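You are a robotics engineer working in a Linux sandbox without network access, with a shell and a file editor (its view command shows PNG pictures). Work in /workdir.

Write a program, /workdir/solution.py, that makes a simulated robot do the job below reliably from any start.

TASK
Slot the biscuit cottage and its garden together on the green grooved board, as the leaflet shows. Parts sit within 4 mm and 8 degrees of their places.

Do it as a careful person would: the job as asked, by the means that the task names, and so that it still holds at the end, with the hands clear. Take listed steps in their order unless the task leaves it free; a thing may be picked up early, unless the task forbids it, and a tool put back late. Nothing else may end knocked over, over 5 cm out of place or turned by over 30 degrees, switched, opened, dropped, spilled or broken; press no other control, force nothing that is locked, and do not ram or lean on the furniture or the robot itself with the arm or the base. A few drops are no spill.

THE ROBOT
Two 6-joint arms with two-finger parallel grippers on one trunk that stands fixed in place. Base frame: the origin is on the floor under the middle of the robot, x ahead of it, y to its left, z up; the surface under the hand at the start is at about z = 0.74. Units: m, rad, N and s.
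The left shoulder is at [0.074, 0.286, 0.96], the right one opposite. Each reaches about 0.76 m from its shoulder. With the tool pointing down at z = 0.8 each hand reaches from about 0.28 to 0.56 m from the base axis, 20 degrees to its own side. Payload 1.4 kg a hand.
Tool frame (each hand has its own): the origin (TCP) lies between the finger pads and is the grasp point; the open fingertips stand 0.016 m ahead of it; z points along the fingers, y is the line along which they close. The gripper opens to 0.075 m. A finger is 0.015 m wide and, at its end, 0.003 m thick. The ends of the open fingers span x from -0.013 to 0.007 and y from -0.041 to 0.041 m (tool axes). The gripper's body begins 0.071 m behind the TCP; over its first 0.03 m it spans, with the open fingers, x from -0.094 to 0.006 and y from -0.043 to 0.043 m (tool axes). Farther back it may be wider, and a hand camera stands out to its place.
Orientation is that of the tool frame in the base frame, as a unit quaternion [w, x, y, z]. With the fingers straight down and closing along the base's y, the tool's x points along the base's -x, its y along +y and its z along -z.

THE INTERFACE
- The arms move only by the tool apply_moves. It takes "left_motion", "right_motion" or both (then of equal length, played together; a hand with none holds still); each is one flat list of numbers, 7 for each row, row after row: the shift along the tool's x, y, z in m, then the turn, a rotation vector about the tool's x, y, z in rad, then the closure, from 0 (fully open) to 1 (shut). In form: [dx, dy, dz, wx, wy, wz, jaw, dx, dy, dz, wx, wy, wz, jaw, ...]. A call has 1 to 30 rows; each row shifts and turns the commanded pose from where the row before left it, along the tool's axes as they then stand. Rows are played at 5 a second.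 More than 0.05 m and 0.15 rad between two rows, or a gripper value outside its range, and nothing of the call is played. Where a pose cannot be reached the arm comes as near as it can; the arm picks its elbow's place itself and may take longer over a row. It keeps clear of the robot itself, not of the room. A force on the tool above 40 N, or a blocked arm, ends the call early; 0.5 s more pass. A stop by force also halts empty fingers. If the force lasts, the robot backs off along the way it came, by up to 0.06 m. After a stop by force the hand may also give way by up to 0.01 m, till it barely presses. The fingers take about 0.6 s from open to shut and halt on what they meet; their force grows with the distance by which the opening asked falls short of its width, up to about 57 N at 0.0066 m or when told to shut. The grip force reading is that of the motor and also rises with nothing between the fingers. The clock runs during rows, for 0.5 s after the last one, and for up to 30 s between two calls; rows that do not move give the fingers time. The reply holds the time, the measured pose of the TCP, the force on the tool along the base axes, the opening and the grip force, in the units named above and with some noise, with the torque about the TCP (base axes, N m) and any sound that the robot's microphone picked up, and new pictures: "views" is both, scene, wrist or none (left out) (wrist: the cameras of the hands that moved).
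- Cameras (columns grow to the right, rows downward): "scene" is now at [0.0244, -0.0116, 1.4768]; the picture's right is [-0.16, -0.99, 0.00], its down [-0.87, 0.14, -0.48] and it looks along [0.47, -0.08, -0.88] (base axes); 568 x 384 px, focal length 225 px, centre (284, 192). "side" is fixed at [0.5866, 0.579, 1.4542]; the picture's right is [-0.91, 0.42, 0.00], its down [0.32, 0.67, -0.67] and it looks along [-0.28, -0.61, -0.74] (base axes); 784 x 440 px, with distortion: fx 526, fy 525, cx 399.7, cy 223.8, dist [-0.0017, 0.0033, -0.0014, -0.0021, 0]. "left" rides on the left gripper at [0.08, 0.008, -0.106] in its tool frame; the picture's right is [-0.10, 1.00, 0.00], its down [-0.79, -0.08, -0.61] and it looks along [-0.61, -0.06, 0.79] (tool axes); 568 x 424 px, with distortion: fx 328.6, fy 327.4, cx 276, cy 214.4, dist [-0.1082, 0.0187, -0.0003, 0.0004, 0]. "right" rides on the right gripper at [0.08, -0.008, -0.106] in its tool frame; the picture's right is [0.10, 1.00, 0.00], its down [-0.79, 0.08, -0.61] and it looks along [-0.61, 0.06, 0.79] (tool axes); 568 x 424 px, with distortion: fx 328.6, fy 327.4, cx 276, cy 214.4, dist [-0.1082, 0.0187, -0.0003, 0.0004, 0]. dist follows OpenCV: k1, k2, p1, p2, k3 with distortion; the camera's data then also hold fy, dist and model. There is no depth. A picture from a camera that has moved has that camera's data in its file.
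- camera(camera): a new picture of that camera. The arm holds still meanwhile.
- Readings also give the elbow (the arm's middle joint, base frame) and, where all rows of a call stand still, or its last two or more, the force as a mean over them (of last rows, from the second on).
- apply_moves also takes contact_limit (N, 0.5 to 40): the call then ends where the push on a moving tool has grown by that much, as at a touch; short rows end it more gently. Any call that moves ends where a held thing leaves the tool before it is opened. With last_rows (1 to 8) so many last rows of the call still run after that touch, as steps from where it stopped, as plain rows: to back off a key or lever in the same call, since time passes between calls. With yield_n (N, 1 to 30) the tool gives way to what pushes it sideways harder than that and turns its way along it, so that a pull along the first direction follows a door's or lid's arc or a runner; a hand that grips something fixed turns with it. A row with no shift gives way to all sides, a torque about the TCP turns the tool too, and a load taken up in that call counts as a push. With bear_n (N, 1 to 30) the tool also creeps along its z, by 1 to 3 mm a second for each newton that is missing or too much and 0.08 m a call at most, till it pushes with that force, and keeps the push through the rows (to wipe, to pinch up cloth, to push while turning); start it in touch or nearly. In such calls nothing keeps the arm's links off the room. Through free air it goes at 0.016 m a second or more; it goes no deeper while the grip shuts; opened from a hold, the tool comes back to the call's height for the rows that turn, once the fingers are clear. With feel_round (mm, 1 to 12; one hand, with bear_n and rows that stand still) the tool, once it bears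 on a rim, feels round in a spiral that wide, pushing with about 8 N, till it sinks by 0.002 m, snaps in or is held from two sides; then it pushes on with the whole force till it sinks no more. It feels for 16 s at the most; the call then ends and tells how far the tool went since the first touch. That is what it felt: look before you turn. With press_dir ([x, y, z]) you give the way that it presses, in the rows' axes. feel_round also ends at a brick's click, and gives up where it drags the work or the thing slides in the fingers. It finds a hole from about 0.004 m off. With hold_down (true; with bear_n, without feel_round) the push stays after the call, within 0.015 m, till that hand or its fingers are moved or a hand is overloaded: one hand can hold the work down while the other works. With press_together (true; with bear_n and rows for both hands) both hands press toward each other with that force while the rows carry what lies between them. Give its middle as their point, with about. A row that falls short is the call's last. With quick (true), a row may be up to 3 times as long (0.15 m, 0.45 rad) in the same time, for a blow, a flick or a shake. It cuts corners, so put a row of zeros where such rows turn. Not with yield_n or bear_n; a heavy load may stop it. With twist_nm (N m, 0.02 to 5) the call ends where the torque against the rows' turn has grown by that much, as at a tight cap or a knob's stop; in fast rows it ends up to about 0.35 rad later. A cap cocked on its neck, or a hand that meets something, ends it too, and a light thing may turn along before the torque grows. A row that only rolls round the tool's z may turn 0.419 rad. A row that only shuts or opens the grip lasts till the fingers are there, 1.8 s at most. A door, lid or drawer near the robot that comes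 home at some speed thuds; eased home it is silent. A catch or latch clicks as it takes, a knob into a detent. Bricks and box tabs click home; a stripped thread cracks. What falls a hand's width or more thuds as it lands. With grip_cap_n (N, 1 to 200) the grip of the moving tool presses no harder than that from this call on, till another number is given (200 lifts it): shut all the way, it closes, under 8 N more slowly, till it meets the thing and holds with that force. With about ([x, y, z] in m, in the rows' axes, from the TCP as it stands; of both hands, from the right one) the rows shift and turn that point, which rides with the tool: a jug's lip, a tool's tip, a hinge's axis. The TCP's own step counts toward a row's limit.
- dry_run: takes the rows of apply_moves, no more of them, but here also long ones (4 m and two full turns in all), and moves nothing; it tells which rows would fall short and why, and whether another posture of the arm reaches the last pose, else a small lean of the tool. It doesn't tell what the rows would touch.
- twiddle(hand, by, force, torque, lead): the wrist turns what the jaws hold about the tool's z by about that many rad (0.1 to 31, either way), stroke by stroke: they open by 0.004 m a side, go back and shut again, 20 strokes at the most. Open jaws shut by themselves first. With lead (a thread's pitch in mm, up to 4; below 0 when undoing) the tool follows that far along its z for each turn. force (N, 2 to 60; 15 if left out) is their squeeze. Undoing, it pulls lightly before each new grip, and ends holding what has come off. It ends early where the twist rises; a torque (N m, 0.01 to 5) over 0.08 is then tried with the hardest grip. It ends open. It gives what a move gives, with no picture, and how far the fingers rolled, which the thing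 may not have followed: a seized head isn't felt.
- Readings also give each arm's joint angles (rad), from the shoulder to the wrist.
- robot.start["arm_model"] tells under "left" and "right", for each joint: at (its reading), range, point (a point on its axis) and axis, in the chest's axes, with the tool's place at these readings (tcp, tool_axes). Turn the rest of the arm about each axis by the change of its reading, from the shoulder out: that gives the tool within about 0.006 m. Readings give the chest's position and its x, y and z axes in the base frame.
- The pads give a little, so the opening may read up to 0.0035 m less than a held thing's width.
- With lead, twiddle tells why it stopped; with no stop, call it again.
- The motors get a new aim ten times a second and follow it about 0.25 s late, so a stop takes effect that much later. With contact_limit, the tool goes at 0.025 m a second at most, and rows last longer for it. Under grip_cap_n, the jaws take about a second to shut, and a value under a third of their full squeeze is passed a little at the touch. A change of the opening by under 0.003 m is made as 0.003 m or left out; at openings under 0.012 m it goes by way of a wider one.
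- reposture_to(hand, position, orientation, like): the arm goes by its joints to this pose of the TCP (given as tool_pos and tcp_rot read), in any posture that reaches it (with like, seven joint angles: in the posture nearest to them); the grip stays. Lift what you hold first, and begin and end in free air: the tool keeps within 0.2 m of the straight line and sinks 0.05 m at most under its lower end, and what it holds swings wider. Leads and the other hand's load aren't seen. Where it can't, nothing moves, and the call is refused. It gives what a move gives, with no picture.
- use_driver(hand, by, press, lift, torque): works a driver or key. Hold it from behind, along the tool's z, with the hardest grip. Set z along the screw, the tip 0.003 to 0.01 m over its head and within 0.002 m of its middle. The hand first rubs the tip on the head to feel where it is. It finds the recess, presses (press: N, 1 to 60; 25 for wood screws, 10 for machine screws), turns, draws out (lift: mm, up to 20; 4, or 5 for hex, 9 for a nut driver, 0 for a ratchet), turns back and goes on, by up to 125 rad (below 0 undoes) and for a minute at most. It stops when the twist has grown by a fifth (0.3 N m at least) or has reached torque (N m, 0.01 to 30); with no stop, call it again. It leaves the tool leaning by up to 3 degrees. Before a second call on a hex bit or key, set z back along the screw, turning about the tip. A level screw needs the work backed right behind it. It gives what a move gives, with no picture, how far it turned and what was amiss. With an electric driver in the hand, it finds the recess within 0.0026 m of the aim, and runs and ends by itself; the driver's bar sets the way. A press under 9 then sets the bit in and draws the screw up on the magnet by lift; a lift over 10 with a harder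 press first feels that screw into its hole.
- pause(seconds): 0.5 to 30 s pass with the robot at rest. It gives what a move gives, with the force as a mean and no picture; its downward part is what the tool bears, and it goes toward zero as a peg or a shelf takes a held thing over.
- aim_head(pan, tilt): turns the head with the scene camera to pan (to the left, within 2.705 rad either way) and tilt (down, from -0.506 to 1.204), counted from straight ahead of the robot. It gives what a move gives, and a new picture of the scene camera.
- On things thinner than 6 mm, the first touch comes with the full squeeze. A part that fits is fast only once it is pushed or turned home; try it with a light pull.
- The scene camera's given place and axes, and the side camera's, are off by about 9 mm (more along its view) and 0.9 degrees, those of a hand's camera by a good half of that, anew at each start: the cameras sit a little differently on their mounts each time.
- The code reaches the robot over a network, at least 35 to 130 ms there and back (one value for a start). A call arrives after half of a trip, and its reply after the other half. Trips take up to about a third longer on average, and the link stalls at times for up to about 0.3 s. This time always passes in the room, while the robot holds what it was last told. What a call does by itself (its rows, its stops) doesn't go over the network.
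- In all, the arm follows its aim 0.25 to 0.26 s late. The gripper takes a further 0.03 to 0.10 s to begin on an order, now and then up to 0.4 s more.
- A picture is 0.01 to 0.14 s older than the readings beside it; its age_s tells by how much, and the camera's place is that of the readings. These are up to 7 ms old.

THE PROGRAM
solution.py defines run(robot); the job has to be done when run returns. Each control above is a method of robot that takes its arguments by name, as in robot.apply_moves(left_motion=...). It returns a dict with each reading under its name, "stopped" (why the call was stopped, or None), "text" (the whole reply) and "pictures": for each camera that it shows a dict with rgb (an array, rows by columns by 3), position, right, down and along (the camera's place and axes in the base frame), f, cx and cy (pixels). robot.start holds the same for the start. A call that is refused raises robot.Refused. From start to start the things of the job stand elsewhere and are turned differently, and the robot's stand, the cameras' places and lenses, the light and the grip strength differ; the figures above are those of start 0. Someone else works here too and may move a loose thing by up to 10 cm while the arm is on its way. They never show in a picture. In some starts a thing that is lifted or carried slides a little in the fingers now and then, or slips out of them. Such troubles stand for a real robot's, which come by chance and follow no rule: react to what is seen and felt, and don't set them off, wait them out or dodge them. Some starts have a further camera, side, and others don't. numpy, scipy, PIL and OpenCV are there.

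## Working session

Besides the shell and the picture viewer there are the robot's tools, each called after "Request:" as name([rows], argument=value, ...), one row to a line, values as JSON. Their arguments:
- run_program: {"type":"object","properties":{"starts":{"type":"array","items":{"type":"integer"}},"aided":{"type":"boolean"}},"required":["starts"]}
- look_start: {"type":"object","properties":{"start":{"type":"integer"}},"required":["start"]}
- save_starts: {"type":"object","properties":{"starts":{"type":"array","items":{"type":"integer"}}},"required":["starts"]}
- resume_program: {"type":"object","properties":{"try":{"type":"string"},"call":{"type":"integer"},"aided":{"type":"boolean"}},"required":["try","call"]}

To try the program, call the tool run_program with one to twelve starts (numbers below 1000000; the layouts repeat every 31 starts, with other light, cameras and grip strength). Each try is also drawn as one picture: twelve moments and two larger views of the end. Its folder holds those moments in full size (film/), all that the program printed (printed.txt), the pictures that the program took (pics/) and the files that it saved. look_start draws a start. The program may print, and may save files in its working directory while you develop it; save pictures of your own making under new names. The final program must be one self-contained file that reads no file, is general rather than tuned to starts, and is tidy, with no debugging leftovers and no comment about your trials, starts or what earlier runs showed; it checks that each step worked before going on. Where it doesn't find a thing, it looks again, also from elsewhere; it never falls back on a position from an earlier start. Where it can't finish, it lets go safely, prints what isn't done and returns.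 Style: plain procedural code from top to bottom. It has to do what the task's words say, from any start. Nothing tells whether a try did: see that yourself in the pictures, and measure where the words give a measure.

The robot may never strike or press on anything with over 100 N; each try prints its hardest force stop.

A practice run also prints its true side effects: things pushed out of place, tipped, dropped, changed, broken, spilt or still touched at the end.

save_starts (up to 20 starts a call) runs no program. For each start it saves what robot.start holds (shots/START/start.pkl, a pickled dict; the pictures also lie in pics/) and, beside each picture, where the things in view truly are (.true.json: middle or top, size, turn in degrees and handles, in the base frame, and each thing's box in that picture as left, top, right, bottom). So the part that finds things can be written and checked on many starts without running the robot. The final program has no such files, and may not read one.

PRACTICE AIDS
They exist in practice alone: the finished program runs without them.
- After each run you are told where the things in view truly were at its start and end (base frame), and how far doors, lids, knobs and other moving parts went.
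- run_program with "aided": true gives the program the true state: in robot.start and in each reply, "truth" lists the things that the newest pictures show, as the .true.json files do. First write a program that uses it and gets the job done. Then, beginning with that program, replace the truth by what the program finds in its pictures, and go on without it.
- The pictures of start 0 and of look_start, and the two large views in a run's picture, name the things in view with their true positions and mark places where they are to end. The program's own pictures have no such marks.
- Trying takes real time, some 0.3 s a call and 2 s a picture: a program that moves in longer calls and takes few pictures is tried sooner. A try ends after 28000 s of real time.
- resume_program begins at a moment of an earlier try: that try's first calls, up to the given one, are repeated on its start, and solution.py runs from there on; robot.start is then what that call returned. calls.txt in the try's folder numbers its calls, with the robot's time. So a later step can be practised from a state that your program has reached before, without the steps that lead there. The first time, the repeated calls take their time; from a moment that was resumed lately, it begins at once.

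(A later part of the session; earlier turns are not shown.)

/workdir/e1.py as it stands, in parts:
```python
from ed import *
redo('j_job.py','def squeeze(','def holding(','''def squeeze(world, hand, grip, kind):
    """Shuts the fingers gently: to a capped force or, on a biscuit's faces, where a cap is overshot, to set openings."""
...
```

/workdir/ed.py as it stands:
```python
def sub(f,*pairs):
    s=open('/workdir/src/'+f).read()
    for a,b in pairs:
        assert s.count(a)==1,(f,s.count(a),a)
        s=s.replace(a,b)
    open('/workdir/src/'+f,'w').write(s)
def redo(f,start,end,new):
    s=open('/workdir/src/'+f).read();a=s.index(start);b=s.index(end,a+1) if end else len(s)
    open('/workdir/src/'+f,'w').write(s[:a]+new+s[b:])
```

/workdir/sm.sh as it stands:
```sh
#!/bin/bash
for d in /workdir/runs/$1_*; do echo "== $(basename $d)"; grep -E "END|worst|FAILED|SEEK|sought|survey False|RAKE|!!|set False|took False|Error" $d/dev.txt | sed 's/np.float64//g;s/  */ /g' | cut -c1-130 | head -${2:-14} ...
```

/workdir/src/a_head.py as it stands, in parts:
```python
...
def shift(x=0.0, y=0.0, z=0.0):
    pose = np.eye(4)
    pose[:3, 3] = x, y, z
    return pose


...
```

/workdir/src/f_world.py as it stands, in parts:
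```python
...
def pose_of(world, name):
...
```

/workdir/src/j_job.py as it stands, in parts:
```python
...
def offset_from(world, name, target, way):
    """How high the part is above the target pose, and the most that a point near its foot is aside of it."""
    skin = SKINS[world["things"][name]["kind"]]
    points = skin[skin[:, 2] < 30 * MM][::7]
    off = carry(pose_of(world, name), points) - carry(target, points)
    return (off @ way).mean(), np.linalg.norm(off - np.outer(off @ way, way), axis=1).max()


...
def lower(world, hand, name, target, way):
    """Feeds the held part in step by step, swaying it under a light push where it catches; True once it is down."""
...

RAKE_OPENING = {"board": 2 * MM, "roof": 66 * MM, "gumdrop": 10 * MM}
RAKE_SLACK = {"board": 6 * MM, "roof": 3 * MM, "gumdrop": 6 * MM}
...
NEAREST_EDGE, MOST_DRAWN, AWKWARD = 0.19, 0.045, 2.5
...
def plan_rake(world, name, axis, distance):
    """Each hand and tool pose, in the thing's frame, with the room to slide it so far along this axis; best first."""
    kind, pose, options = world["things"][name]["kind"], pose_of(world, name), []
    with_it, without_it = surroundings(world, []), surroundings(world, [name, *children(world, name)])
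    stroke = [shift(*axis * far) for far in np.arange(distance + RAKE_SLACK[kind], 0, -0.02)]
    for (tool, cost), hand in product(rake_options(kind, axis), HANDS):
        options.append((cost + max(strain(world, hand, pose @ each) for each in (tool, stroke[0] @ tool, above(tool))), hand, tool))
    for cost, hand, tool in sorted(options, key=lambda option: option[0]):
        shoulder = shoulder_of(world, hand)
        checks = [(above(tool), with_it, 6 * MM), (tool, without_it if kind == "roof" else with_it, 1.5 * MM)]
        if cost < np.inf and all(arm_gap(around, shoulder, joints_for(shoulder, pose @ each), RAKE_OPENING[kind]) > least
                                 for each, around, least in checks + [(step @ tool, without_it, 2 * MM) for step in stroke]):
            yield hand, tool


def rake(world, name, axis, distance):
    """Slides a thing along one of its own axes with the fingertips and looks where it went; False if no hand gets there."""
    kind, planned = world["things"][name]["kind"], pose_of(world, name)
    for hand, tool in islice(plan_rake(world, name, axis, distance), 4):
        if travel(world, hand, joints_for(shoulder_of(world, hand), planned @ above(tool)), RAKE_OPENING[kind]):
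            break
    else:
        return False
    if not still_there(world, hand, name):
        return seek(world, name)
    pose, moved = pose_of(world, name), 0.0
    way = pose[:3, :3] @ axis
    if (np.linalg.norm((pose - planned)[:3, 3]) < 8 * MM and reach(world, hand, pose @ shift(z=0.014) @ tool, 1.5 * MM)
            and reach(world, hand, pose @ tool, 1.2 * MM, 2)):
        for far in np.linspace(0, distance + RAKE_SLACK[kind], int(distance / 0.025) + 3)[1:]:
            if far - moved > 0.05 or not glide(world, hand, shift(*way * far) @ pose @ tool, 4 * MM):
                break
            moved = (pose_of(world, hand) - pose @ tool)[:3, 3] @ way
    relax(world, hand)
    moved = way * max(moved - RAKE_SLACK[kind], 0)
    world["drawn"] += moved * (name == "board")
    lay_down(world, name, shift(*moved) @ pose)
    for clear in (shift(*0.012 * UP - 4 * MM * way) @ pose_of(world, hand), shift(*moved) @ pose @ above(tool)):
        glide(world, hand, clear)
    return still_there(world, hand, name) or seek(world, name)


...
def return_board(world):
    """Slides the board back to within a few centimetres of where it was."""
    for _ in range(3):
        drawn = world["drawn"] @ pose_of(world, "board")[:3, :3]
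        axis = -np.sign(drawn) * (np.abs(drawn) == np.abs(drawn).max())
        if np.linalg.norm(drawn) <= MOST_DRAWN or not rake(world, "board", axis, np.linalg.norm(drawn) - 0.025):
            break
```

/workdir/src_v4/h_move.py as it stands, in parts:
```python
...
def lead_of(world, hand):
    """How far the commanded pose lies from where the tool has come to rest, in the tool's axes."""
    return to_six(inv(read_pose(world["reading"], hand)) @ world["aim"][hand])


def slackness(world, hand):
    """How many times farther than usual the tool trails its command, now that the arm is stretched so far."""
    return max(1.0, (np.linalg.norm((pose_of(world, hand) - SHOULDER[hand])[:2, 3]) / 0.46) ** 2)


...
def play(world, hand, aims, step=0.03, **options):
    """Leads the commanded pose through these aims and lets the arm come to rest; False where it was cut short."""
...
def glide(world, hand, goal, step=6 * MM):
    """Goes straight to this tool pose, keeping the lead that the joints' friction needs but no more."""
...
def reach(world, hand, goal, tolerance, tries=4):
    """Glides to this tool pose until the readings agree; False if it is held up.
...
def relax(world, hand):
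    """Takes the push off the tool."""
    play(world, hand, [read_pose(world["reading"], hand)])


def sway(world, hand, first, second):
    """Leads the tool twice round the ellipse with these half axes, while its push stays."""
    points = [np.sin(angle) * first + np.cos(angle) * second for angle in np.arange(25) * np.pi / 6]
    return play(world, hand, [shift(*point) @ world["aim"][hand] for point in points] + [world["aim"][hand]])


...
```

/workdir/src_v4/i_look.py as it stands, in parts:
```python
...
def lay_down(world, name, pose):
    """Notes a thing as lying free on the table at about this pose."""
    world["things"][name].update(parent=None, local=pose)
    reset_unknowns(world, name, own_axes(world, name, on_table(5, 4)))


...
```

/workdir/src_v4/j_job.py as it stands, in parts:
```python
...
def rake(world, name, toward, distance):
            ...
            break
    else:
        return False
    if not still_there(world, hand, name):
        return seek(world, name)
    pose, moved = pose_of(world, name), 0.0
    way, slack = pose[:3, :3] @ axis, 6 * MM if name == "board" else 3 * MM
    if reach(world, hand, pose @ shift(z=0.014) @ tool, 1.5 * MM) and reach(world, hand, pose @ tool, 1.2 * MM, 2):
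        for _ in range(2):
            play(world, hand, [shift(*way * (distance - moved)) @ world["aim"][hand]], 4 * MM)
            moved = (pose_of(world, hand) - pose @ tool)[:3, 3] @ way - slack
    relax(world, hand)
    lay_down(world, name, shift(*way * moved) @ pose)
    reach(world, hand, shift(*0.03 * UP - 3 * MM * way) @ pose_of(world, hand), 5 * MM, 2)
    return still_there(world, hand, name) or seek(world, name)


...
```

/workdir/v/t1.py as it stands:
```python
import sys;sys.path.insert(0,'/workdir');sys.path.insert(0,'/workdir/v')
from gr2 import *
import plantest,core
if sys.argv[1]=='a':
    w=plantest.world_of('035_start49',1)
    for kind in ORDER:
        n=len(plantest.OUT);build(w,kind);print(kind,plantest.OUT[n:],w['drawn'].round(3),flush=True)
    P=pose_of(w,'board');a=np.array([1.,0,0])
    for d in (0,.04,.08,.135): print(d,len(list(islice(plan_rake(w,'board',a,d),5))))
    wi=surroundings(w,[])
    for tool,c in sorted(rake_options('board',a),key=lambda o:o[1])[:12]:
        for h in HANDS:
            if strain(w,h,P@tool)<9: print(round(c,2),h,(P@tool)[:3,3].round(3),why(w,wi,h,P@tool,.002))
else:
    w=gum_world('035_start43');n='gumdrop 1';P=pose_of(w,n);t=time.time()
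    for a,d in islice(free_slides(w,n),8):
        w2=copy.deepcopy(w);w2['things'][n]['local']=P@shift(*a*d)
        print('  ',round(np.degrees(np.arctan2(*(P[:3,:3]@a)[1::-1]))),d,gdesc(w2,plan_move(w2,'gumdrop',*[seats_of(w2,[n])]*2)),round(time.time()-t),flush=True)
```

```bash
cd /workdir; python - <<'E'
from ed import *
sub('j_job.py',('"gumdrop": 10 * MM}','"gumdrop": 8 * MM}'),
('(tool, without_it if kind == "roof" else with_it, 1.5 * MM)]','(tool, without_it if kind == "roof" else with_it, MM)]'),
('''            moved = (pose_of(world, hand) - pose @ tool)[:3, 3] @ way
    relax(world, hand)
''','''            for _ in range(2):
                moved = (pose_of(world, hand) - pose @ tool)[:3, 3] @ way
                if not 5 * MM < far - moved < 0.02:
                    break
                play(world, hand, [shift(*way * (far - moved)) @ world["aim"][hand]], 4 * MM)
    relax(world, hand)
'''))
s=open('src/j_job.py').read()
a=s.index('    pose, moved = pose_of(world, name), 0.0');b=s.index('    lay_down(world, name, shift(*moved) @ pose)')
s=s[:a]+'''    pose = pose_of(world, name)
    way, start = pose[:3, :3] @ axis, pose @ tool
    if (np.linalg.norm((pose - planned)[:3, 3]) < 8 * MM and reach(world, hand, shift(z=0.014) @ start, 1.5 * MM)
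            and reach(world, hand, start, 1.2 * MM, 2)):
        for far in np.linspace(0, distance + RAKE_SLACK[kind], int(distance / 0.025) + 3)[1:]:
            lag = glide(world, hand, shift(*way * far) @ start, 4 * MM) and far - (pose_of(world, hand) - start)[:3, 3] @ way
            if not lag or lag > 0.025:
                break
        else:
            play(world, hand, [shift(*way * lag) @ world["aim"][hand]], 4 * MM)
    moved = way * max((pose_of(world, hand) - start)[:3, 3] @ way - RAKE_SLACK[kind], 0)
    relax(world, hand)
    world["drawn"] += moved * (name == "board")
'''+s[b:]
s=s.replace('''        if np.linalg.norm(drawn) <= MOST_DRAWN or not rake(world, "board", axis, np.linalg.norm(drawn) - 0.025):''','''        if np.linalg.norm(drawn) <= MOST_DRAWN or not rake(world, "board", axis, min(abs(drawn @ axis) - 0.02, 0.07)):''')
open('src/j_job.py','w').write(s)
E
export OMP_NUM_THREADS=1; python v/t1.py b | sed 's/np.float64//g;s/  */ /g'; for r in 42 52 53 59; do echo == $r; awk '/TAKE roof/{c++} /TAKE toad/{exit} c>=1' runs/035_start$r/dev.txt | grep -E "TAKE|line|lower|TRUE|set " | sed 's/np.float64//g;s/  */ /g' | sed 's/rel.*TRUE/TRUE/' | cut -c1-150 | tail -16; done
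```

```text
 175 0.15 r l21 a-9 r5.3 c1.0 18
 175 0.11 r l14 a-17 r6.3 c1.5 22
 175 0.07 r l21 a-17 r3.8 c2.8 25
 180 0.2 **** 29
 180 0.15 **** 32
 175 0.04 r l-49 a17 r3.6 c4.0 35
 180 0.11 **** 38
 180 0.07 **** 41
== 42
 590 lower True 17.9/0.8/3 11.7/1.4/2 8.5/1.5/4 2.0/0.7/2 -0.4/1.3/4
 593 pic 54 left roof 2 0.61 TRUE-EST [ 0.3 -0.5 -0.6] tilt 56/34
 598 pic 55 left roof 2 0.59 TRUE-EST [ 0.5 0.4 -0.7] tilt 55/34
 598 set True roof 2 misfit [0.9 0.4] pre 1.4/1.5/1 call 269 t 541.0
 598 TAKE roof 1 left edge-7 at [-2. 0. 16.] tilt 0 cost 0.0 to board [-80. 36.] call 269
 631 pic 57 right roof 1 0.85 TRUE-EST [ 1.3 -1.3 0.9] tilt 57/33
 632 pic 58 left roof 1 0.83 TRUE-EST [ 0.7 -1. 0.3] tilt 57/33
 633 line True 23.8/1.8/1 20.7/0.5/2
 681 lower False 20.7/0.5/2 16.6/1.3/2 11.6/1.6/2 10.8/1.8/7 9.7/2.4/9 W 8.8/2.0/9 8.6/3.1/12 W 8.0/3.3/12 7.9/3.7/14
 695 pic 59 right roof 1 0.81 TRUE-EST [ 2.4 -0.1 0.7] tilt 56/34
 697 pic 60 left roof 1 0.84 TRUE-EST [ 0.9 -0.5 0.3] tilt 56/34
 700 line True 10.8/5.9/3 28.0/5.7/-5 21.6/3.6/-3 20.1/0.8/-3
 711 lower True 20.1/0.8/-3 17.7/3.2/-1 15.5/3.8/2 10.5/0.2/2 7.3/1.3/4 1.7/0.5/3 -2.0/0.8/3
 714 pic 61 right roof 1 0.62 TRUE-EST [ 0.7 -0.3 1. ] tilt 55/34
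 719 pic 62 right roof 1 0.69 TRUE-EST [-0.2 0.1 -0.5] tilt 55/34
 719 set True roof 1 misfit [0.7 0.2] pre 0.4/1.9/1 call 312 t 617.8
== 52
 609 lower True 17.4/0.5/-2 12.0/2.4/-3 8.3/2.0/-1 4.1/0.7/-1 -0.0/0.9/0
 613 pic 52 left roof 1 0.96 TRUE-EST [-0.6 0.4 0.3] tilt 56/34
 617 pic 53 left roof 1 0.96 TRUE-EST [ 0.1 0.5 -0.1] tilt 55/35
 617 set True roof 1 misfit [0.7 0.7] pre 0.1/0.8/-1 call 257 t 519.0
 640 TAKE roof 2 left edge+0 at [-0. 0. 16.] tilt 0 cost 0.0 to board [-80. 36.] call 268
 672 pic 57 right roof 2 0.94 TRUE-EST [ 0.7 -0.8 0.5] tilt 123/33
 673 pic 58 left roof 2 0.84 TRUE-EST [ 0.5 -1. 0.5] tilt 123/33
 676 line True 26.9/1.2/2 19.5/2.4/2 18.6/0.2/2
 724 lower False 18.6/0.2/2 13.6/0.3/2 11.7/3.3/5 10.8/3.7/9 W 9.8/2.2/8 9.3/2.6/12 W 8.4/2.0/11 8.0/2.6/12
 739 pic 59 right roof 2 0.81 TRUE-EST [-0.8 -2.7 2.6] tilt 124/34
 741 pic 60 left roof 2 0.74 TRUE-EST [-1.1 -2. 2.1] tilt 124/34
 747 line True 8.9/2.3/1 24.7/0.3/-5 23.1/1.0/-3 21.4/1.1/-1 22.1/2.2/1 20.5/0.7/2
 755 lower True 20.5/0.7/2 16.5/1.2/3 11.8/0.7/3 6.9/1.5/3 1.0/1.8/2
 759 pic 61 right roof 2 0.81 TRUE-EST [-1.6 -1.5 2.1] tilt 125/35
 764 pic 62 right roof 2 0.8 TRUE-EST [-0.5 0. -0.3] tilt 125/35
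 764 set True roof 2 misfit [0.6 1.3] pre 1.2/2.0/-0 call 313 t 621.2
== 53
 781 lower True 18.6/0.7/-2 14.2/0.8/-1 10.8/1.4/1 6.5/1.9/1 0.5/1.6/0
 785 pic 62 left roof 2 0.97 TRUE-EST [-0.3 -1. -0.5] tilt 56/34
 790 pic 63 left roof 2 0.97 TRUE-EST [ 0.6 -0.4 -0.4] tilt 55/34
 790 set True roof 2 misfit [1.2 0.2] pre 1.0/1.9/0 call 343 t 649.3
 818 TAKE roof 1 left edge+0 at [-0. 0. 16.] tilt 0 cost 0.0 to board [-80. 36.] call 355
 850 pic 67 right roof 1 0.91 TRUE-EST [ 1.1 -1.1 1. ] tilt 56/34
 851 pic 68 left roof 1 0.83 TRUE-EST [ 0.8 -1.3 0.9] tilt 56/34
 856 line True 25.9/2.1/2 19.3/1.5/1 17.9/1.7/1 17.3/0.9/1
 898 lower False 17.3/0.9/1 13.3/3.1/2 12.2/2.8/6 10.9/2.8/9 W 9.5/1.6/8 9.0/1.9/11 W 7.4/2.3/9 6.9/2.9/11
 911 pic 69 right roof 1 0.8 TRUE-EST [ 1.7 -3.4 3. ] tilt 56/34
 913 pic 70 left roof 1 0.52 TRUE-EST [ 0.9 -1.4 2.2] tilt 56/34
 921 line True 9.0/4.0/2 26.3/2.6/-5 22.8/2.8/-2 18.6/1.2/-3 18.4/1.4/-3 19.1/2.2/-1 19.1/2.4/0 18.7/1.5/1 17.2/0.6/0
 931 lower True 17.2/0.6/0 13.9/1.1/2 9.8/0.5/3 3.7/1.1/2 -1.3/1.3/2
 933 pic 71 right roof 1 0.81 TRUE-EST [ 0.4 -2.6 2.5] tilt 56/34
 937 pic 72 right roof 1 0.89 TRUE-EST [ 0.1 -1.6 1. ] tilt 55/35
 937 set True roof 1 misfit [0.7 1. ] pre -0.3/1.5/0 call 400 t 754.4
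== 59
 568 lower True 17.7/0.6/0 13.7/1.1/1 9.3/1.1/2 2.8/0.9/0 -0.6/1.2/2
 571 pic 52 left roof 1 0.83 TRUE-EST [ 0.4 -1.3 1. ] tilt 56/34
 575 pic 53 left roof 1 0.88 TRUE-EST [ 1.7 -0.4 -0.5] tilt 55/34
 575 set True roof 1 misfit [0.8 0.4] pre 0.0/1.8/0 call 255 t 485.8
 591 TAKE roof 2 left edge+0 at [-0. 0. 16.] tilt 0 cost 0.0 to board [-80. 36.] call 264
 620 pic 57 right roof 2 0.8 TRUE-EST [ 3.2 -0.7 0.2] tilt 57/33
 621 pic 58 left roof 2 0.85 TRUE-EST [ 1.4 -0. -0.3] tilt 57/33
 623 line True 22.0/3.8/1 18.3/2.8/-1 17.3/0.7/-1
 663 lower False 17.3/0.7/-1 14.2/1.4/1 11.9/2.0/4 11.3/2.5/8 W 10.1/3.1/7 8.9/2.9/10 W 7.7/4.5/9 7.4/4.2/10
 678 pic 59 right roof 2 0.88 TRUE-EST [ 1.1 -1.8 3.4] tilt 55/34
 679 pic 60 left roof 2 0.87 TRUE-EST [ 0.9 -0.9 2.1] tilt 55/34
 682 line True 8.3/4.6/1 24.9/1.9/-6 23.3/3.4/-2 20.5/0.8/-2
 693 lower True 20.5/0.8/-2 17.0/2.1/-0 12.3/1.1/0 7.3/0.8/0 2.4/1.1/0 -1.1/1.9/1
 696 pic 61 right roof 2 0.85 TRUE-EST [ 0.9 -1.3 2.5] tilt 56/34
 701 pic 62 right roof 2 0.9 TRUE-EST [ 0.9 0.2 -0.3] tilt 55/35
 701 set True roof 2 misfit [0.7 1.3] pre -1.5/2.6/-1 call 306 t 576.6
```

```bash
cd /workdir; python - <<'E'
from ed import *
redo('j_job.py','def lower','def look_at_held','''def lower(world, hand, name, target, way):
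    """Feeds the held part in step by step; True once it is down.

    Where it catches off its line it is raised and centred, else swayed under a light push."""
    goal = target @ inv(world["things"][name]["local"])
    longest = (5 if world["things"][name]["kind"] == "roof" else 8) * MM
    height, centrings, sways = offset_from(world, name, target, way)[0], 0, 0
    while height > 1.2 * MM:
        step = min(longest, height + 2 * MM)
        if not glide(world, hand, shift(*way * (height - step)) @ goal, 4 * MM):
            return False
        before, (height, aside) = height, offset_from(world, name, target, way)
        push = -way @ pose_of(world, hand)[:3, :3] @ lead_of(world, hand)[:3]
        if before - height < step / 2 and push > 6 * MM * slackness(world, hand):
            if height < 3 * MM:
                break
            if aside > 1.7 * MM and centrings <= sways < 2:
                centrings += 1
                relax(world, hand)
                reach(world, hand, shift(*way * (height + 3 * MM)) @ goal, MM, 3)
            elif sways < 2 and aside < 5 * MM:
                sways += 1
                sway(world, hand, target[:3, 0] * (3.5 + sways) * MM, np.cross(way, target[:3, 0]) * 4 * MM)
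            else:
                return False
            height = offset_from(world, name, target, way)[0]
    return True


''')
E
cp sol_dev.py solution.py; cat sol_dev.py; cat fake.py | head -50
```

```text
import sys; sys.path.insert(0,'/workdir')
import devrun,core
def run(robot): devrun.main(robot,core.run)
"""a kinematic stand-in for the robot, to shake out plain errors before a real run"""
from devw import *
import core,devrun,sys
class Bot:
    Refused=RuntimeError
    def __init__(s,n):
        s.start=start(n);s.T={h:read_pose(s.start,h) for h in HANDS};s.wd={h:.075 for h in HANDS};s.t=0;s.s=n;s.rows=0
    def reply(s):
        r={'stopped':None,'text':'','t':s.t}
        for h in HANDS:
            q=Rotation.from_matrix(s.T[h][:3,:3]).as_quat();r|={h+'_tool_pos':s.T[h][:3,3],h+'_tcp_rot':np.roll(q,1),h+'_grip_width':s.wd[h],h+'_gripper_force':5}
        return r
    def apply_moves(s,**k):
        for h in HANDS:
            for row in np.reshape(k.get(h+'_motion',[]),(-1,7)):
                assert np.linalg.norm(row[:3])<.05 and np.linalg.norm(row[3:6])<.15
                s.T[h]=s.T[h]@from_six(row[:6]);s.wd[h]=max((1-row[6])*.075,0) if row[6]<1 else s.held;s.t+=.2
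                if leeway(joints_for(SHOULDER[h],s.T[h]))<-.01: print('LIMIT',h,joints_for(SHOULDER[h],s.T[h]))
        s.t+=.5;return s.reply()
    def camera(s,camera): return {'text':'','pictures':{camera:s.start['pictures'][camera]}}
def go(n):
    b=Bot(n);r=devrun.Spy(b);w=true_world(b.start,truth(n),r);import json;lay=json.load(open('layout.json'))[str(n)];w['wall']=lay['wall'];w['leaflet']=lay['leaflet'];mark_room(w)
    for i,(x,y) in enumerate(lay['gum']): put(w,f'gumdrop {i+1}','gumdrop',None,shift(x,y,.74),on_table(1,1))
    core.track=lambda *a,**k:1.;t=core.take
    def take(w,p): b.held=p['grip']['width'];return t(w,p)
    core.take=take
    for h in HANDS: core.park(w,h);core.calibrate(w,h);core.park(w,h)
    for k in ORDER: print('BUILT',k,core.build(w,k))
    core.take=t
if __name__=='__main__': go(int(sys.argv[1]))
```

Request:
run_program(starts=[88,84,91,74,80,31,87,50], aided=true)

```text
start 88: the program ran to its end; ended at 664 s after 313 calls; force stops 0; side effects: none; picture: runs/037_start88/film.png
truly, at the start (base frame, m): grooved board middle [0.408, 0.004, 0.747], turned -163.0 degrees; wall biscuit middle [0.492, 0.274, 0.778], turned -79.0 degrees; wall biscuit middle [0.451, 0.266, 0.778], turned -79.0 degrees; gable biscuit middle [0.574, 0.29, 0.807], turned -79.0 degrees; gable biscuit middle [0.533, 0.282, 0.807], turned -79.0 degrees; cleft tree biscuit middle [0.519, -0.347, 0.784], turned -90.0 degrees; pointed tree biscuit middle [0.563, -0.255, 0.793], turned -90.0 degrees; frog biscuit middle [0.518, -0.255, 0.775], turned -90.0 degrees; toadstool biscuit middle [0.474, -0.347, 0.772], turned -90.0 degrees; fence biscuit middle [0.429, -0.347, 0.767], turned -90.0 degrees; fence biscuit middle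 [0.428, -0.255, 0.767], turned -90.0 degrees; fence biscuit middle [0.384, -0.348, 0.767], turned -90.0 degrees; fence biscuit middle [0.383, -0.256, 0.767], turned -90.0 degrees; gate biscuit middle [0.473, -0.255, 0.771], turned -90.0 degrees; roof biscuit middle [0.365, 0.245, 0.744], turned -93.0 degrees; roof biscuit middle [0.286, 0.233, 0.744], turned -91.0 degrees
truly, at the end (base frame, m): grooved board middle [0.373, -0.007, 0.747], turned -161.0 degrees; wall biscuit middle [0.392, -0.038, 0.775], turned -71.0 degrees; wall biscuit middle [0.46, -0.015, 0.775], turned -71.0 degrees; gable biscuit middle [0.437, -0.06, 0.804], turned -161.0 degrees; gable biscuit middle [0.415, 0.007, 0.804], turned -161.0 degrees; cleft tree biscuit middle [0.313, -0.085, 0.781], turned -161.0 degrees; pointed tree biscuit middle [0.313, -0.085, 0.79], turned -70.0 degrees; frog biscuit middle [0.518, -0.255, 0.775], turned -90.0 degrees; toadstool biscuit middle [0.474, -0.347, 0.772], turned -90.0 degrees; fence biscuit middle [0.429, -0.347, 0.767], turned -90.0 degrees; fence biscuit middle [0.428, -0.255, 0.767], turned -90.0 degrees; fence biscuit middle [0.384, -0.347, 0.767], turned -90.0 degrees; fence biscuit middle [0.383, -0.255, 0.767], turned -90.0 degrees; gate biscuit middle [0.473, -0.255, 0.771], turned -90.0 degrees; roof biscuit middle [0.462, -0.014, 0.824], turned -71.0 degrees; roof biscuit middle [0.449, 0.099, 0.758], turned -57.0 degrees

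start 84: the program ran to its end; ended at 1170 s after 587 calls; force stops 0; side effects: none; picture: runs/037_start84/film.png
truly, at the start (base frame, m): grooved board middle [0.406, -0.025, 0.747], turned -88.0 degrees; wall biscuit middle [0.429, 0.283, 0.778], turned -93.0 degrees; wall biscuit middle [0.387, 0.286, 0.778], turned -93.0 degrees; gable biscuit middle [0.513, 0.278, 0.807], turned -93.0 degrees; gable biscuit middle [0.471, 0.281, 0.807], turned -93.0 degrees; cleft tree biscuit middle [0.46, -0.336, 0.784], turned -90.0 degrees; pointed tree biscuit middle [0.505, -0.244, 0.793], turned -90.0 degrees; frog biscuit middle [0.46, -0.244, 0.775], turned -90.0 degrees; toadstool biscuit middle [0.415, -0.336, 0.772], turned -90.0 degrees; fence biscuit middle [0.37, -0.336, 0.767], turned -90.0 degrees; fence biscuit middle [0.37, -0.244, 0.767], turned -90.0 degrees; fence biscuit middle [0.325, -0.336, 0.767], turned -90.0 degrees; fence biscuit middle [0.325, -0.244, 0.767], turned -90.0 degrees; gate biscuit middle [0.415, -0.244, 0.771], turned -90.0 degrees; roof biscuit middle [0.316, 0.272, 0.744], turned -87.0 degrees; roof biscuit middle [0.226, 0.192, 0.744], turned -77.0 degrees
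truly, at the end (base frame, m): grooved board middle [0.406, -0.025, 0.747], turned -88.0 degrees; wall biscuit middle [0.439, 0.056, 0.775], turned -178.0 degrees; wall biscuit middle [0.441, -0.016, 0.775], turned -178.0 degrees; gable biscuit middle [0.475, 0.021, 0.804], turned -88.0 degrees; gable biscuit middle [0.405, 0.019, 0.804], turned -88.0 degrees; cleft tree biscuit middle [0.465, -0.104, 0.781], turned -88.0 degrees; pointed tree biscuit middle [0.465, -0.105, 0.79], turned 2.0 degrees; frog biscuit middle [0.374, -0.089, 0.772], turned -88.0 degrees; toadstool biscuit middle [0.35, 0.057, 0.769], turned -88.0 degrees; fence biscuit middle [0.317, -0.1, 0.764], turned -88.0 degrees; fence biscuit middle [0.371, -0.159, 0.764], turned -178.0 degrees; fence biscuit middle [0.312, 0.044, 0.764], turned -88.0 degrees; fence biscuit middle [0.362, 0.105, 0.764], turned 2.0 degrees; gate biscuit middle [0.315, -0.029, 0.768], turned -88.0 degrees; roof biscuit middle [0.442, -0.018, 0.824], turned -178.0 degrees; roof biscuit middle [0.439, 0.058, 0.824], turned 2.0 degrees

start 91: the program ran to its end; ended at 1235 s after 637 calls; force stops 0; side effects: none; picture: runs/037_start91/film.png
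truly, at the start (base frame, m): grooved board middle [0.489, -0.004, 0.747], turned -89.0 degrees; wall biscuit middle [0.523, 0.281, 0.778], turned -92.0 degrees; wall biscuit middle [0.481, 0.283, 0.778], turned -92.0 degrees; gable biscuit middle [0.607, 0.279, 0.807], turned -92.0 degrees; gable biscuit middle [0.565, 0.28, 0.807], turned -92.0 degrees; cleft tree biscuit middle [0.571, -0.318, 0.784], turned -89.0 degrees; pointed tree biscuit middle [0.613, -0.225, 0.793], turned -89.0 degrees; frog biscuit middle [0.568, -0.226, 0.775], turned -89.0 degrees; toadstool biscuit middle [0.526, -0.319, 0.772], turned -89.0 degrees; fence biscuit middle [0.481, -0.32, 0.767], turned -89.0 degrees; fence biscuit middle [0.478, -0.228, 0.767], turned -89.0 degrees; fence biscuit middle [0.436, -0.321, 0.767], turned -89.0 degrees; fence biscuit middle [0.433, -0.229, 0.767], turned -89.0 degrees; gate biscuit middle [0.523, -0.227, 0.771], turned -89.0 degrees; roof biscuit middle [0.412, 0.262, 0.744], turned -87.0 degrees; roof biscuit middle [0.321, 0.136, 0.744], turned -79.0 degrees
truly, at the end (base frame, m): grooved board middle [0.49, -0.004, 0.747], turned -89.0 degrees; wall biscuit middle [0.524, 0.077, 0.775], turned -179.0 degrees; wall biscuit middle [0.525, 0.005, 0.775], turned -179.0 degrees; gable biscuit middle [0.49, 0.04, 0.804], turned -89.0 degrees; gable biscuit middle [0.559, 0.041, 0.804], turned -89.0 degrees; cleft tree biscuit middle [0.546, -0.086, 0.781], turned -90.0 degrees; pointed tree biscuit middle [0.545, -0.086, 0.79], turned 0.0 degrees; frog biscuit middle [0.455, -0.066, 0.772], turned -90.0 degrees; toadstool biscuit middle [0.436, 0.08, 0.769], turned -89.0 degrees; fence biscuit middle [0.449, 0.127, 0.764], turned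 1.0 degrees; fence biscuit middle [0.398, -0.077, 0.764], turned -90.0 degrees; fence biscuit middle [0.452, -0.136, 0.764], turned -179.0 degrees; fence biscuit middle [0.397, 0.066, 0.764], turned -89.0 degrees; gate biscuit middle [0.398, -0.005, 0.768], turned -89.0 degrees; roof biscuit middle [0.524, 0.078, 0.824], turned -179.0 degrees; roof biscuit middle [0.525, 0.002, 0.824], turned -179.0 degrees

start 74: the program ran to its end; ended at 1432 s after 705 calls; force stops 0; side effects: none; picture: runs/037_start74/film.png
truly, at the start (base frame, m): grooved board middle [0.383, -0.037, 0.747], turned -169.0 degrees; wall biscuit middle [0.478, 0.223, 0.778], turned -89.0 degrees; wall biscuit middle [0.436, 0.222, 0.778], turned -89.0 degrees; gable biscuit middle [0.562, 0.224, 0.807], turned -89.0 degrees; gable biscuit middle [0.52, 0.223, 0.807], turned -89.0 degrees; cleft tree biscuit middle [0.492, -0.357, 0.784], turned -85.0 degrees; pointed tree biscuit middle [0.529, -0.261, 0.793], turned -85.0 degrees; frog biscuit middle [0.484, -0.265, 0.775], turned -85.0 degrees; toadstool biscuit middle [0.448, -0.361, 0.772], turned -85.0 degrees; fence biscuit middle [0.403, -0.365, 0.767], turned -85.0 degrees; fence biscuit middle [0.394, -0.273, 0.767], turned -85.0 degrees; fence biscuit middle [0.358, -0.369, 0.767], turned -85.0 degrees; fence biscuit middle [0.35, -0.277, 0.767], turned -85.0 degrees; gate biscuit middle [0.439, -0.269, 0.771], turned -85.0 degrees; roof biscuit middle [0.359, 0.231, 0.744], turned -82.0 degrees; roof biscuit middle [0.256, 0.208, 0.744], turned -82.0 degrees
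truly, at the end (base frame, m): grooved board middle [0.38, -0.004, 0.747], turned -170.0 degrees; wall biscuit middle [0.395, -0.037, 0.775], turned -80.0 degrees; wall biscuit middle [0.466, -0.024, 0.775], turned -80.0 degrees; gable biscuit middle [0.436, -0.065, 0.804], turned -170.0 degrees; gable biscuit middle [0.424, 0.004, 0.804], turned -170.0 degrees; cleft tree biscuit middle [0.31, -0.073, 0.781], turned -170.0 degrees; pointed tree biscuit middle [0.31, -0.073, 0.79], turned -78.0 degrees; frog biscuit middle [0.313, 0.02, 0.772], turned 11.0 degrees; toadstool biscuit middle [0.453, 0.064, 0.769], turned 11.0 degrees; fence biscuit middle [0.293, 0.074, 0.764], turned 10.0 degrees; fence biscuit middle [0.434, 0.099, 0.764], turned 10.0 degrees; fence biscuit middle [0.243, 0.012, 0.764], turned -80.0 degrees; fence biscuit middle [0.503, 0.06, 0.764], turned -79.0 degrees; gate biscuit middle [0.363, 0.087, 0.768], turned 11.0 degrees; roof biscuit middle [0.393, -0.038, 0.824], turned -80.0 degrees; roof biscuit middle [0.468, -0.025, 0.824], turned -80.0 degrees

start 80: the program ran to its end; ended at 1297 s after 664 calls; force stops 0; side effects: none; picture: runs/037_start80/film.png
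truly, at the start (base frame, m): grooved board middle [0.521, 0.039, 0.747], turned 4.0 degrees; wall biscuit middle [0.589, 0.27, 0.778], turned -92.0 degrees; wall biscuit middle [0.547, 0.272, 0.778], turned -92.0 degrees; gable biscuit middle [0.673, 0.268, 0.807], turned -92.0 degrees; gable biscuit middle [0.631, 0.269, 0.807], turned -92.0 degrees; cleft tree biscuit middle [0.62, -0.353, 0.784], turned -94.0 degrees; pointed tree biscuit middle [0.672, -0.265, 0.793], turned -94.0 degrees; frog biscuit middle [0.627, -0.261, 0.775], turned -94.0 degrees; toadstool biscuit middle [0.575, -0.35, 0.772], turned -94.0 degrees; fence biscuit middle [0.53, -0.346, 0.767], turned -94.0 degrees; fence biscuit middle [0.537, -0.254, 0.767], turned -94.0 degrees; fence biscuit middle [0.485, -0.343, 0.767], turned -94.0 degrees; fence biscuit middle [0.492, -0.251, 0.767], turned -94.0 degrees; gate biscuit middle [0.582, -0.258, 0.771], turned -94.0 degrees; roof biscuit middle [0.46, 0.281, 0.744], turned -81.0 degrees; roof biscuit middle [0.371, 0.241, 0.744], turned -97.0 degrees
truly, at the end (base frame, m): grooved board middle [0.515, 0.055, 0.747], turned 13.0 degrees; wall biscuit middle [0.5, 0.087, 0.775], turned -77.0 degrees; wall biscuit middle [0.43, 0.071, 0.775], turned -77.0 degrees; gable biscuit middle [0.457, 0.113, 0.804], turned -167.0 degrees; gable biscuit middle [0.472, 0.045, 0.804], turned -167.0 degrees; cleft tree biscuit middle [0.582, 0.127, 0.781], turned 13.0 degrees; pointed tree biscuit middle [0.582, 0.127, 0.79], turned -77.0 degrees; frog biscuit middle [0.583, 0.034, 0.772], turned 13.0 degrees; toadstool biscuit middle [0.444, -0.016, 0.769], turned 13.0 degrees; fence biscuit middle [0.395, -0.013, 0.764], turned 103.0 degrees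; fence biscuit middle [0.605, -0.019, 0.764], turned 13.0 degrees; fence biscuit middle [0.465, -0.051, 0.764], turned 13.0 degrees; fence biscuit middle [0.652, 0.045, 0.764], turned -77.0 degrees; gate biscuit middle [0.535, -0.035, 0.768], turned 13.0 degrees; roof biscuit middle [0.428, 0.07, 0.824], turned 103.0 degrees; roof biscuit middle [0.502, 0.088, 0.824], turned -77.0 degrees

start 31: the program ran to its end; ended at 1268 s after 631 calls; force stops 0; side effects: none; picture: runs/037_start31/film.png
truly, at the start (base frame, m): grooved board middle [0.317, 0.005, 0.747], turned 93.0 degrees; wall biscuit middle [0.442, 0.273, 0.778], turned -90.0 degrees; wall biscuit middle [0.4, 0.273, 0.778], turned -90.0 degrees; gable biscuit middle [0.526, 0.273, 0.807], turned -90.0 degrees; gable biscuit middle [0.484, 0.273, 0.807], turned -90.0 degrees; cleft tree biscuit middle [0.461, -0.335, 0.784], turned -102.0 degrees; pointed tree biscuit middle [0.524, -0.254, 0.793], turned -102.0 degrees; frog biscuit middle [0.48, -0.245, 0.775], turned -102.0 degrees; toadstool biscuit middle [0.417, -0.326, 0.772], turned -102.0 degrees; fence biscuit middle [0.373, -0.317, 0.767], turned -102.0 degrees; fence biscuit middle [0.392, -0.227, 0.767], turned -102.0 degrees; fence biscuit middle [0.329, -0.307, 0.767], turned -102.0 degrees; fence biscuit middle [0.348, -0.217, 0.767], turned -102.0 degrees; gate biscuit middle [0.436, -0.236, 0.771], turned -102.0 degrees; roof biscuit middle [0.319, 0.285, 0.744], turned -89.0 degrees; roof biscuit middle [0.225, 0.267, 0.744], turned -84.0 degrees
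truly, at the end (base frame, m): grooved board middle [0.376, -0.004, 0.747], turned 100.0 degrees; wall biscuit middle [0.344, -0.019, 0.775], turned -170.0 degrees; wall biscuit middle [0.357, -0.09, 0.775], turned -170.0 degrees; gable biscuit middle [0.316, -0.061, 0.804], turned -80.0 degrees; gable biscuit middle [0.385, -0.048, 0.804], turned -80.0 degrees; cleft tree biscuit middle [0.307, 0.067, 0.781], turned -80.0 degrees; pointed tree biscuit middle [0.307, 0.068, 0.79], turned 10.0 degrees; frog biscuit middle [0.399, 0.064, 0.772], turned -80.0 degrees; toadstool biscuit middle [0.444, -0.078, 0.769], turned -80.0 degrees; fence biscuit middle [0.479, -0.058, 0.764], turned 100.0 degrees; fence biscuit middle [0.391, -0.226, 0.767], turned -102.0 degrees; fence biscuit middle [0.328, -0.307, 0.767], turned -102.0 degrees; fence biscuit middle [0.253, -0.325, 0.744], turned 176.0 degrees; gate biscuit middle [0.466, 0.013, 0.768], turned -80.0 degrees; roof biscuit middle [0.358, -0.092, 0.824], turned -170.0 degrees; roof biscuit middle [0.343, -0.017, 0.824], turned -170.0 degrees

start 87: the program ran to its end; ended at 1402 s after 734 calls; force stops 0; side effects: none; picture: runs/037_start87/film.png
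truly, at the start (base frame, m): grooved board middle [0.437, -0.092, 0.747], turned 178.0 degrees; wall biscuit middle [0.544, 0.163, 0.778], turned -98.0 degrees; wall biscuit middle [0.503, 0.168, 0.778], turned -98.0 degrees; gable biscuit middle [0.628, 0.152, 0.807], turned -98.0 degrees; gable biscuit middle [0.586, 0.157, 0.807], turned -98.0 degrees; cleft tree biscuit middle [0.577, -0.371, 0.784], turned -86.0 degrees; pointed tree biscuit middle [0.616, -0.277, 0.793], turned -86.0 degrees; frog biscuit middle [0.571, -0.279, 0.775], turned -86.0 degrees; toadstool biscuit middle [0.532, -0.374, 0.772], turned -86.0 degrees; fence biscuit middle [0.487, -0.377, 0.767], turned -86.0 degrees; fence biscuit middle [0.481, -0.285, 0.767], turned -86.0 degrees; fence biscuit middle [0.442, -0.38, 0.767], turned -86.0 degrees; fence biscuit middle [0.436, -0.288, 0.767], turned -86.0 degrees; gate biscuit middle [0.526, -0.282, 0.771], turned -86.0 degrees; roof biscuit middle [0.407, 0.155, 0.744], turned -85.0 degrees; roof biscuit middle [0.319, 0.158, 0.744], turned -87.0 degrees
truly, at the end (base frame, m): grooved board middle [0.362, -0.083, 0.747], turned 180.0 degrees; wall biscuit middle [0.37, -0.118, 0.775], turned -90.0 degrees; wall biscuit middle [0.443, -0.118, 0.775], turned -90.0 degrees; gable biscuit middle [0.406, -0.154, 0.804], turned 180.0 degrees; gable biscuit middle [0.406, -0.083, 0.804], turned 180.0 degrees; cleft tree biscuit middle [0.28, -0.137, 0.781], turned 0.0 degrees; pointed tree biscuit middle [0.28, -0.137, 0.79], turned -90.0 degrees; frog biscuit middle [0.3, -0.048, 0.772], turned -1.0 degrees; toadstool biscuit middle [0.447, -0.031, 0.769], turned -1.0 degrees; fence biscuit middle [0.494, -0.045, 0.764], turned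 -91.0 degrees; fence biscuit middle [0.23, -0.042, 0.764], turned -91.0 degrees; fence biscuit middle [0.29, 0.01, 0.764], turned -1.0 degrees; fence biscuit middle [0.434, 0.008, 0.764], turned 0.0 degrees; gate biscuit middle [0.362, 0.009, 0.768], turned -1.0 degrees; roof biscuit middle [0.368, -0.118, 0.824], turned -90.0 degrees; roof biscuit middle [0.444, -0.118, 0.824], turned -90.0 degrees

start 50: the program ran to its end; ended at 1193 s after 563 calls; force stops 0; side effects: none; picture: runs/037_start50/film.png
truly, at the start (base frame, m): grooved board middle [0.423, -0.048, 0.747], turned 171.0 degrees; wall biscuit middle [0.486, 0.206, 0.778], turned -99.0 degrees; wall biscuit middle [0.444, 0.212, 0.778], turned -99.0 degrees; gable biscuit middle [0.569, 0.193, 0.807], turned -99.0 degrees; gable biscuit middle [0.527, 0.199, 0.807], turned -99.0 degrees; cleft tree biscuit middle [0.466, -0.364, 0.784], turned -83.0 degrees; pointed tree biscuit middle [0.5, -0.267, 0.793], turned -83.0 degrees; frog biscuit middle [0.455, -0.272, 0.775], turned -83.0 degrees; toadstool biscuit middle [0.421, -0.369, 0.772], turned -83.0 degrees; fence biscuit middle [0.377, -0.374, 0.767], turned -83.0 degrees; fence biscuit middle [0.366, -0.283, 0.767], turned -83.0 degrees; fence biscuit middle [0.332, -0.38, 0.767], turned -83.0 degrees; fence biscuit middle [0.321, -0.288, 0.767], turned -83.0 degrees; gate biscuit middle [0.411, -0.278, 0.771], turned -83.0 degrees; roof biscuit middle [0.365, 0.255, 0.744], turned -88.0 degrees; roof biscuit middle [0.265, 0.23, 0.744], turned -88.0 degrees
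truly, at the end (base frame, m): grooved board middle [0.387, -0.043, 0.747], turned 173.0 degrees; wall biscuit middle [0.391, -0.079, 0.775], turned -97.0 degrees; wall biscuit middle [0.463, -0.088, 0.775], turned -97.0 degrees; gable biscuit middle [0.422, -0.118, 0.804], turned 173.0 degrees; gable biscuit middle [0.431, -0.049, 0.804], turned 173.0 degrees; cleft tree biscuit middle [0.299, -0.087, 0.781], turned -7.0 degrees; pointed tree biscuit middle [0.299, -0.086, 0.79], turned -97.0 degrees; frog biscuit middle [0.33, 0.0, 0.772], turned -7.0 degrees; toadstool biscuit middle [0.477, -0.001, 0.769], turned -7.0 degrees; fence biscuit middle [0.328, 0.059, 0.764], turned -7.0 degrees; fence biscuit middle [0.47, 0.04, 0.764], turned -8.0 degrees; fence biscuit middle [0.261, 0.014, 0.764], turned 83.0 degrees; fence biscuit middle [0.523, -0.02, 0.764], turned -96.0 degrees; gate biscuit middle [0.399, 0.049, 0.768], turned -7.0 degrees; roof biscuit middle [0.465, -0.088, 0.824], turned -97.0 degrees; roof biscuit middle [0.389, -0.079, 0.824], turned -97.0 degrees
```

```bash
cd /workdir; ./sm.sh 037 16 | grep -v "held thing left" | sed 's/\[ /[/g' | cut -c1-125
```

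```text
== 037_start31
 672 RAKE board [317.9 8.4 740. ] [0.1 0.1 92.7] way [1. 0.05] 40.0 call 290
 698 RAKE board [352.5 9.3 739.9] [0.1 0.1 91.9] way [1. 0.03] 80.0 call 304
 802 RAKE roof 1 [222.3 269.8 740. ] [-0. 0. 95.4] way [1. 0.09] 80.0 call 349
1096 RAKE board [443.2 14.9 739.7] [0.1 0.1 92.9] way [-1. -0.05] 80.0 call 491
1444 set False fence 1 misfit [70.5 92.1] pre 52.9/52.0/3 call 624 t 1236.5
1444 FAILED fence
1466 !! call 627 apply_moves None ["left hand out of reach, approached as far as the arm can: row 23 (row 23: the arm would m
1471 !! call 628 apply_moves None ["left hand out of reach, approached as far as the arm can: row 20 (row 20: the arm would m
1480 END t 1267.6 cpu 156 open {'fence': 3}
1480 worst (((268.1580552587276), (25.70297193473119)), 'fence 1')
== 037_start50
 483 RAKE board [430.2 -40.1 740. ] [0. 0. 170.7] way [-0.99 0.16] 40.0 call 230
1050 took False 0.0158 0.0 call 507
1208 END t 1193.2 cpu 132 open {}
1208 worst (((1.2854769214245625), (1.1960061545424097)), 'fence 4')
== 037_start74
 544 RAKE board [384.4 -38.2 740. ] [-0.1 -0. -168.2] way [-0.2 0.98] 40.0 call 267
 994 RAKE gumdrop 1 [573. -482. 740.] [0. 0. 9.5] way [-1. 0.09] 150.0 call 443
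1599 END t 1431.9 cpu 226 open {}
1599 worst (((0.9218447039326126), (0.2225665535320049)), 'gumdrop 2')
== 037_start80
 130 RAKE board [530.7 40.1 740. ] [0. 0. 3.9] way [-1. -0.07] 80.0 call 40
 930 set False gate 5 misfit [22.9 8.5] pre -2.1/5.0/0 -2.1/4.7/0 call 470 t 884.4
1014 RAKE board [461.3 35.3 740. ] [0.1 0.2 5.7] way [-1. -0.1] 80.0 call 486
1381 RAKE board [392.2 24.4 740.3] [0.1 0.2 4.8] way [1. 0.08] 70.0 call 624
1427 RAKE board [456.3 37.8 740. ] [0.1 0.3 9. ] way [0.99 0.16] 70.0 call 641
1496 END t 1297.4 cpu 165 open {}
1496 worst (((1.1877155759704598), (0.5540417848473884)), 'fence 4')
== 037_start84
 492 !! call 261 apply_moves None ["left hand out of reach, approached as far as the arm can: row 7 (row 7: the arm would mee
 492 took False 0.075 0.1 call 261
 501 !! call 262 apply_moves None ["left hand out of reach, approached as far as the arm can: row 21 (row 21: the arm would m
 501 took False 0.075 0.1 call 262
 514 !! call 264 apply_moves None ["left hand out of reach, approached as far as the arm can: row 25 (row 25: the arm would m
 514 took False 0.075 0.0 call 264
 516 RAKE roof 2 [229.5 197.6 740. ] [-0. -0. 104.1] way [0.97 0.24] 50.0 call 264
 797 RAKE gumdrop 2 [353.1 -410.7 740. ] [0. 0. 6.6] way [-1. 0.09] 70.0 call 388
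1282 END t 1169.6 cpu 168 open {}
1282 worst (((1.498712174665819), (0.23735180186416896)), 'gumdrop 1')
== 037_start87
 483 RAKE board [444.7 -83.6 740. ] [0. 0. 178.4] way [-1. 0.03] 80.0 call 250
 516 !! call 267 apply_moves None ["right hand out of reach, approached as far as the arm can: row 1 (row 1: the arm would me
1442 RAKE board [368.7 -74.4 740. ] [0.2 0. 179.5] way [1. -0.01] 58.9 call 702
1456 !! call 707 apply_moves None ["right hand out of reach, approached as far as the arm can: row 3 (row 3: the arm would me
1459 RAKE board [369.8 -75. 740.1] [0.2 0. 179.6] way [1. -0.01] 58.9 call 711
1462 !! call 714 apply_moves None ["right hand out of reach, approached as far as the arm can: row 4 (row 4: the arm would me
1465 RAKE board [369.8 -75.2 740.1] [0.2 0. 179.6] way [1. -0.01] 58.9 call 718
1468 !! call 721 apply_moves None ["right hand out of reach, approached as far as the arm can: row 4 (row 4: the arm would me
1496 END t 1401.7 cpu 156 open {}
1496 worst (((0.9714339314540696), (0.8547455136000953)), 'gumdrop 2')
== 037_start88
 518 RAKE board [410.4 1.5 740. ] [-0. 0. -162.9] way [-0.96 -0.29] 40.0 call 252
 563 set False roof 1 misfit [88.8 9.8] pre call 278 t 583.5
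 564 SEEK roof 1 [469. 63. 861.] call 279
 574 sought True roof 1 [446. 99. 740.]
 633 FAILED roof
 643 END t 664.0 cpu 67 open {'roof': 1, 'toadstool': 1, 'frog': 1, 'gumdrop': 2, 'gate': 1, 'fence': 4}
 643 worst (((420.76730876193625), (71.85597171146674)), 'toadstool 6')
== 037_start91
 145 took False 0.0748 0.1 call 52
 470 !! call 222 apply_moves None ['left hand out of reach, approached as far as the arm can: row 2 (row 2: the arm would mee
 505 !! call 242 apply_moves None ['left hand out of reach, approached as far as the arm can: row 1 (row 1: the arm would mee
 838 RAKE gumdrop 2 [755.9 -258.8 740. ] [0. -0. -0.] way [-0.42 0.91] 70.0 call 412
1354 END t 1234.7 cpu 183 open {}
1354 worst (((3.3834180068773247), (5.675859904746181)), 'fence 4')
```

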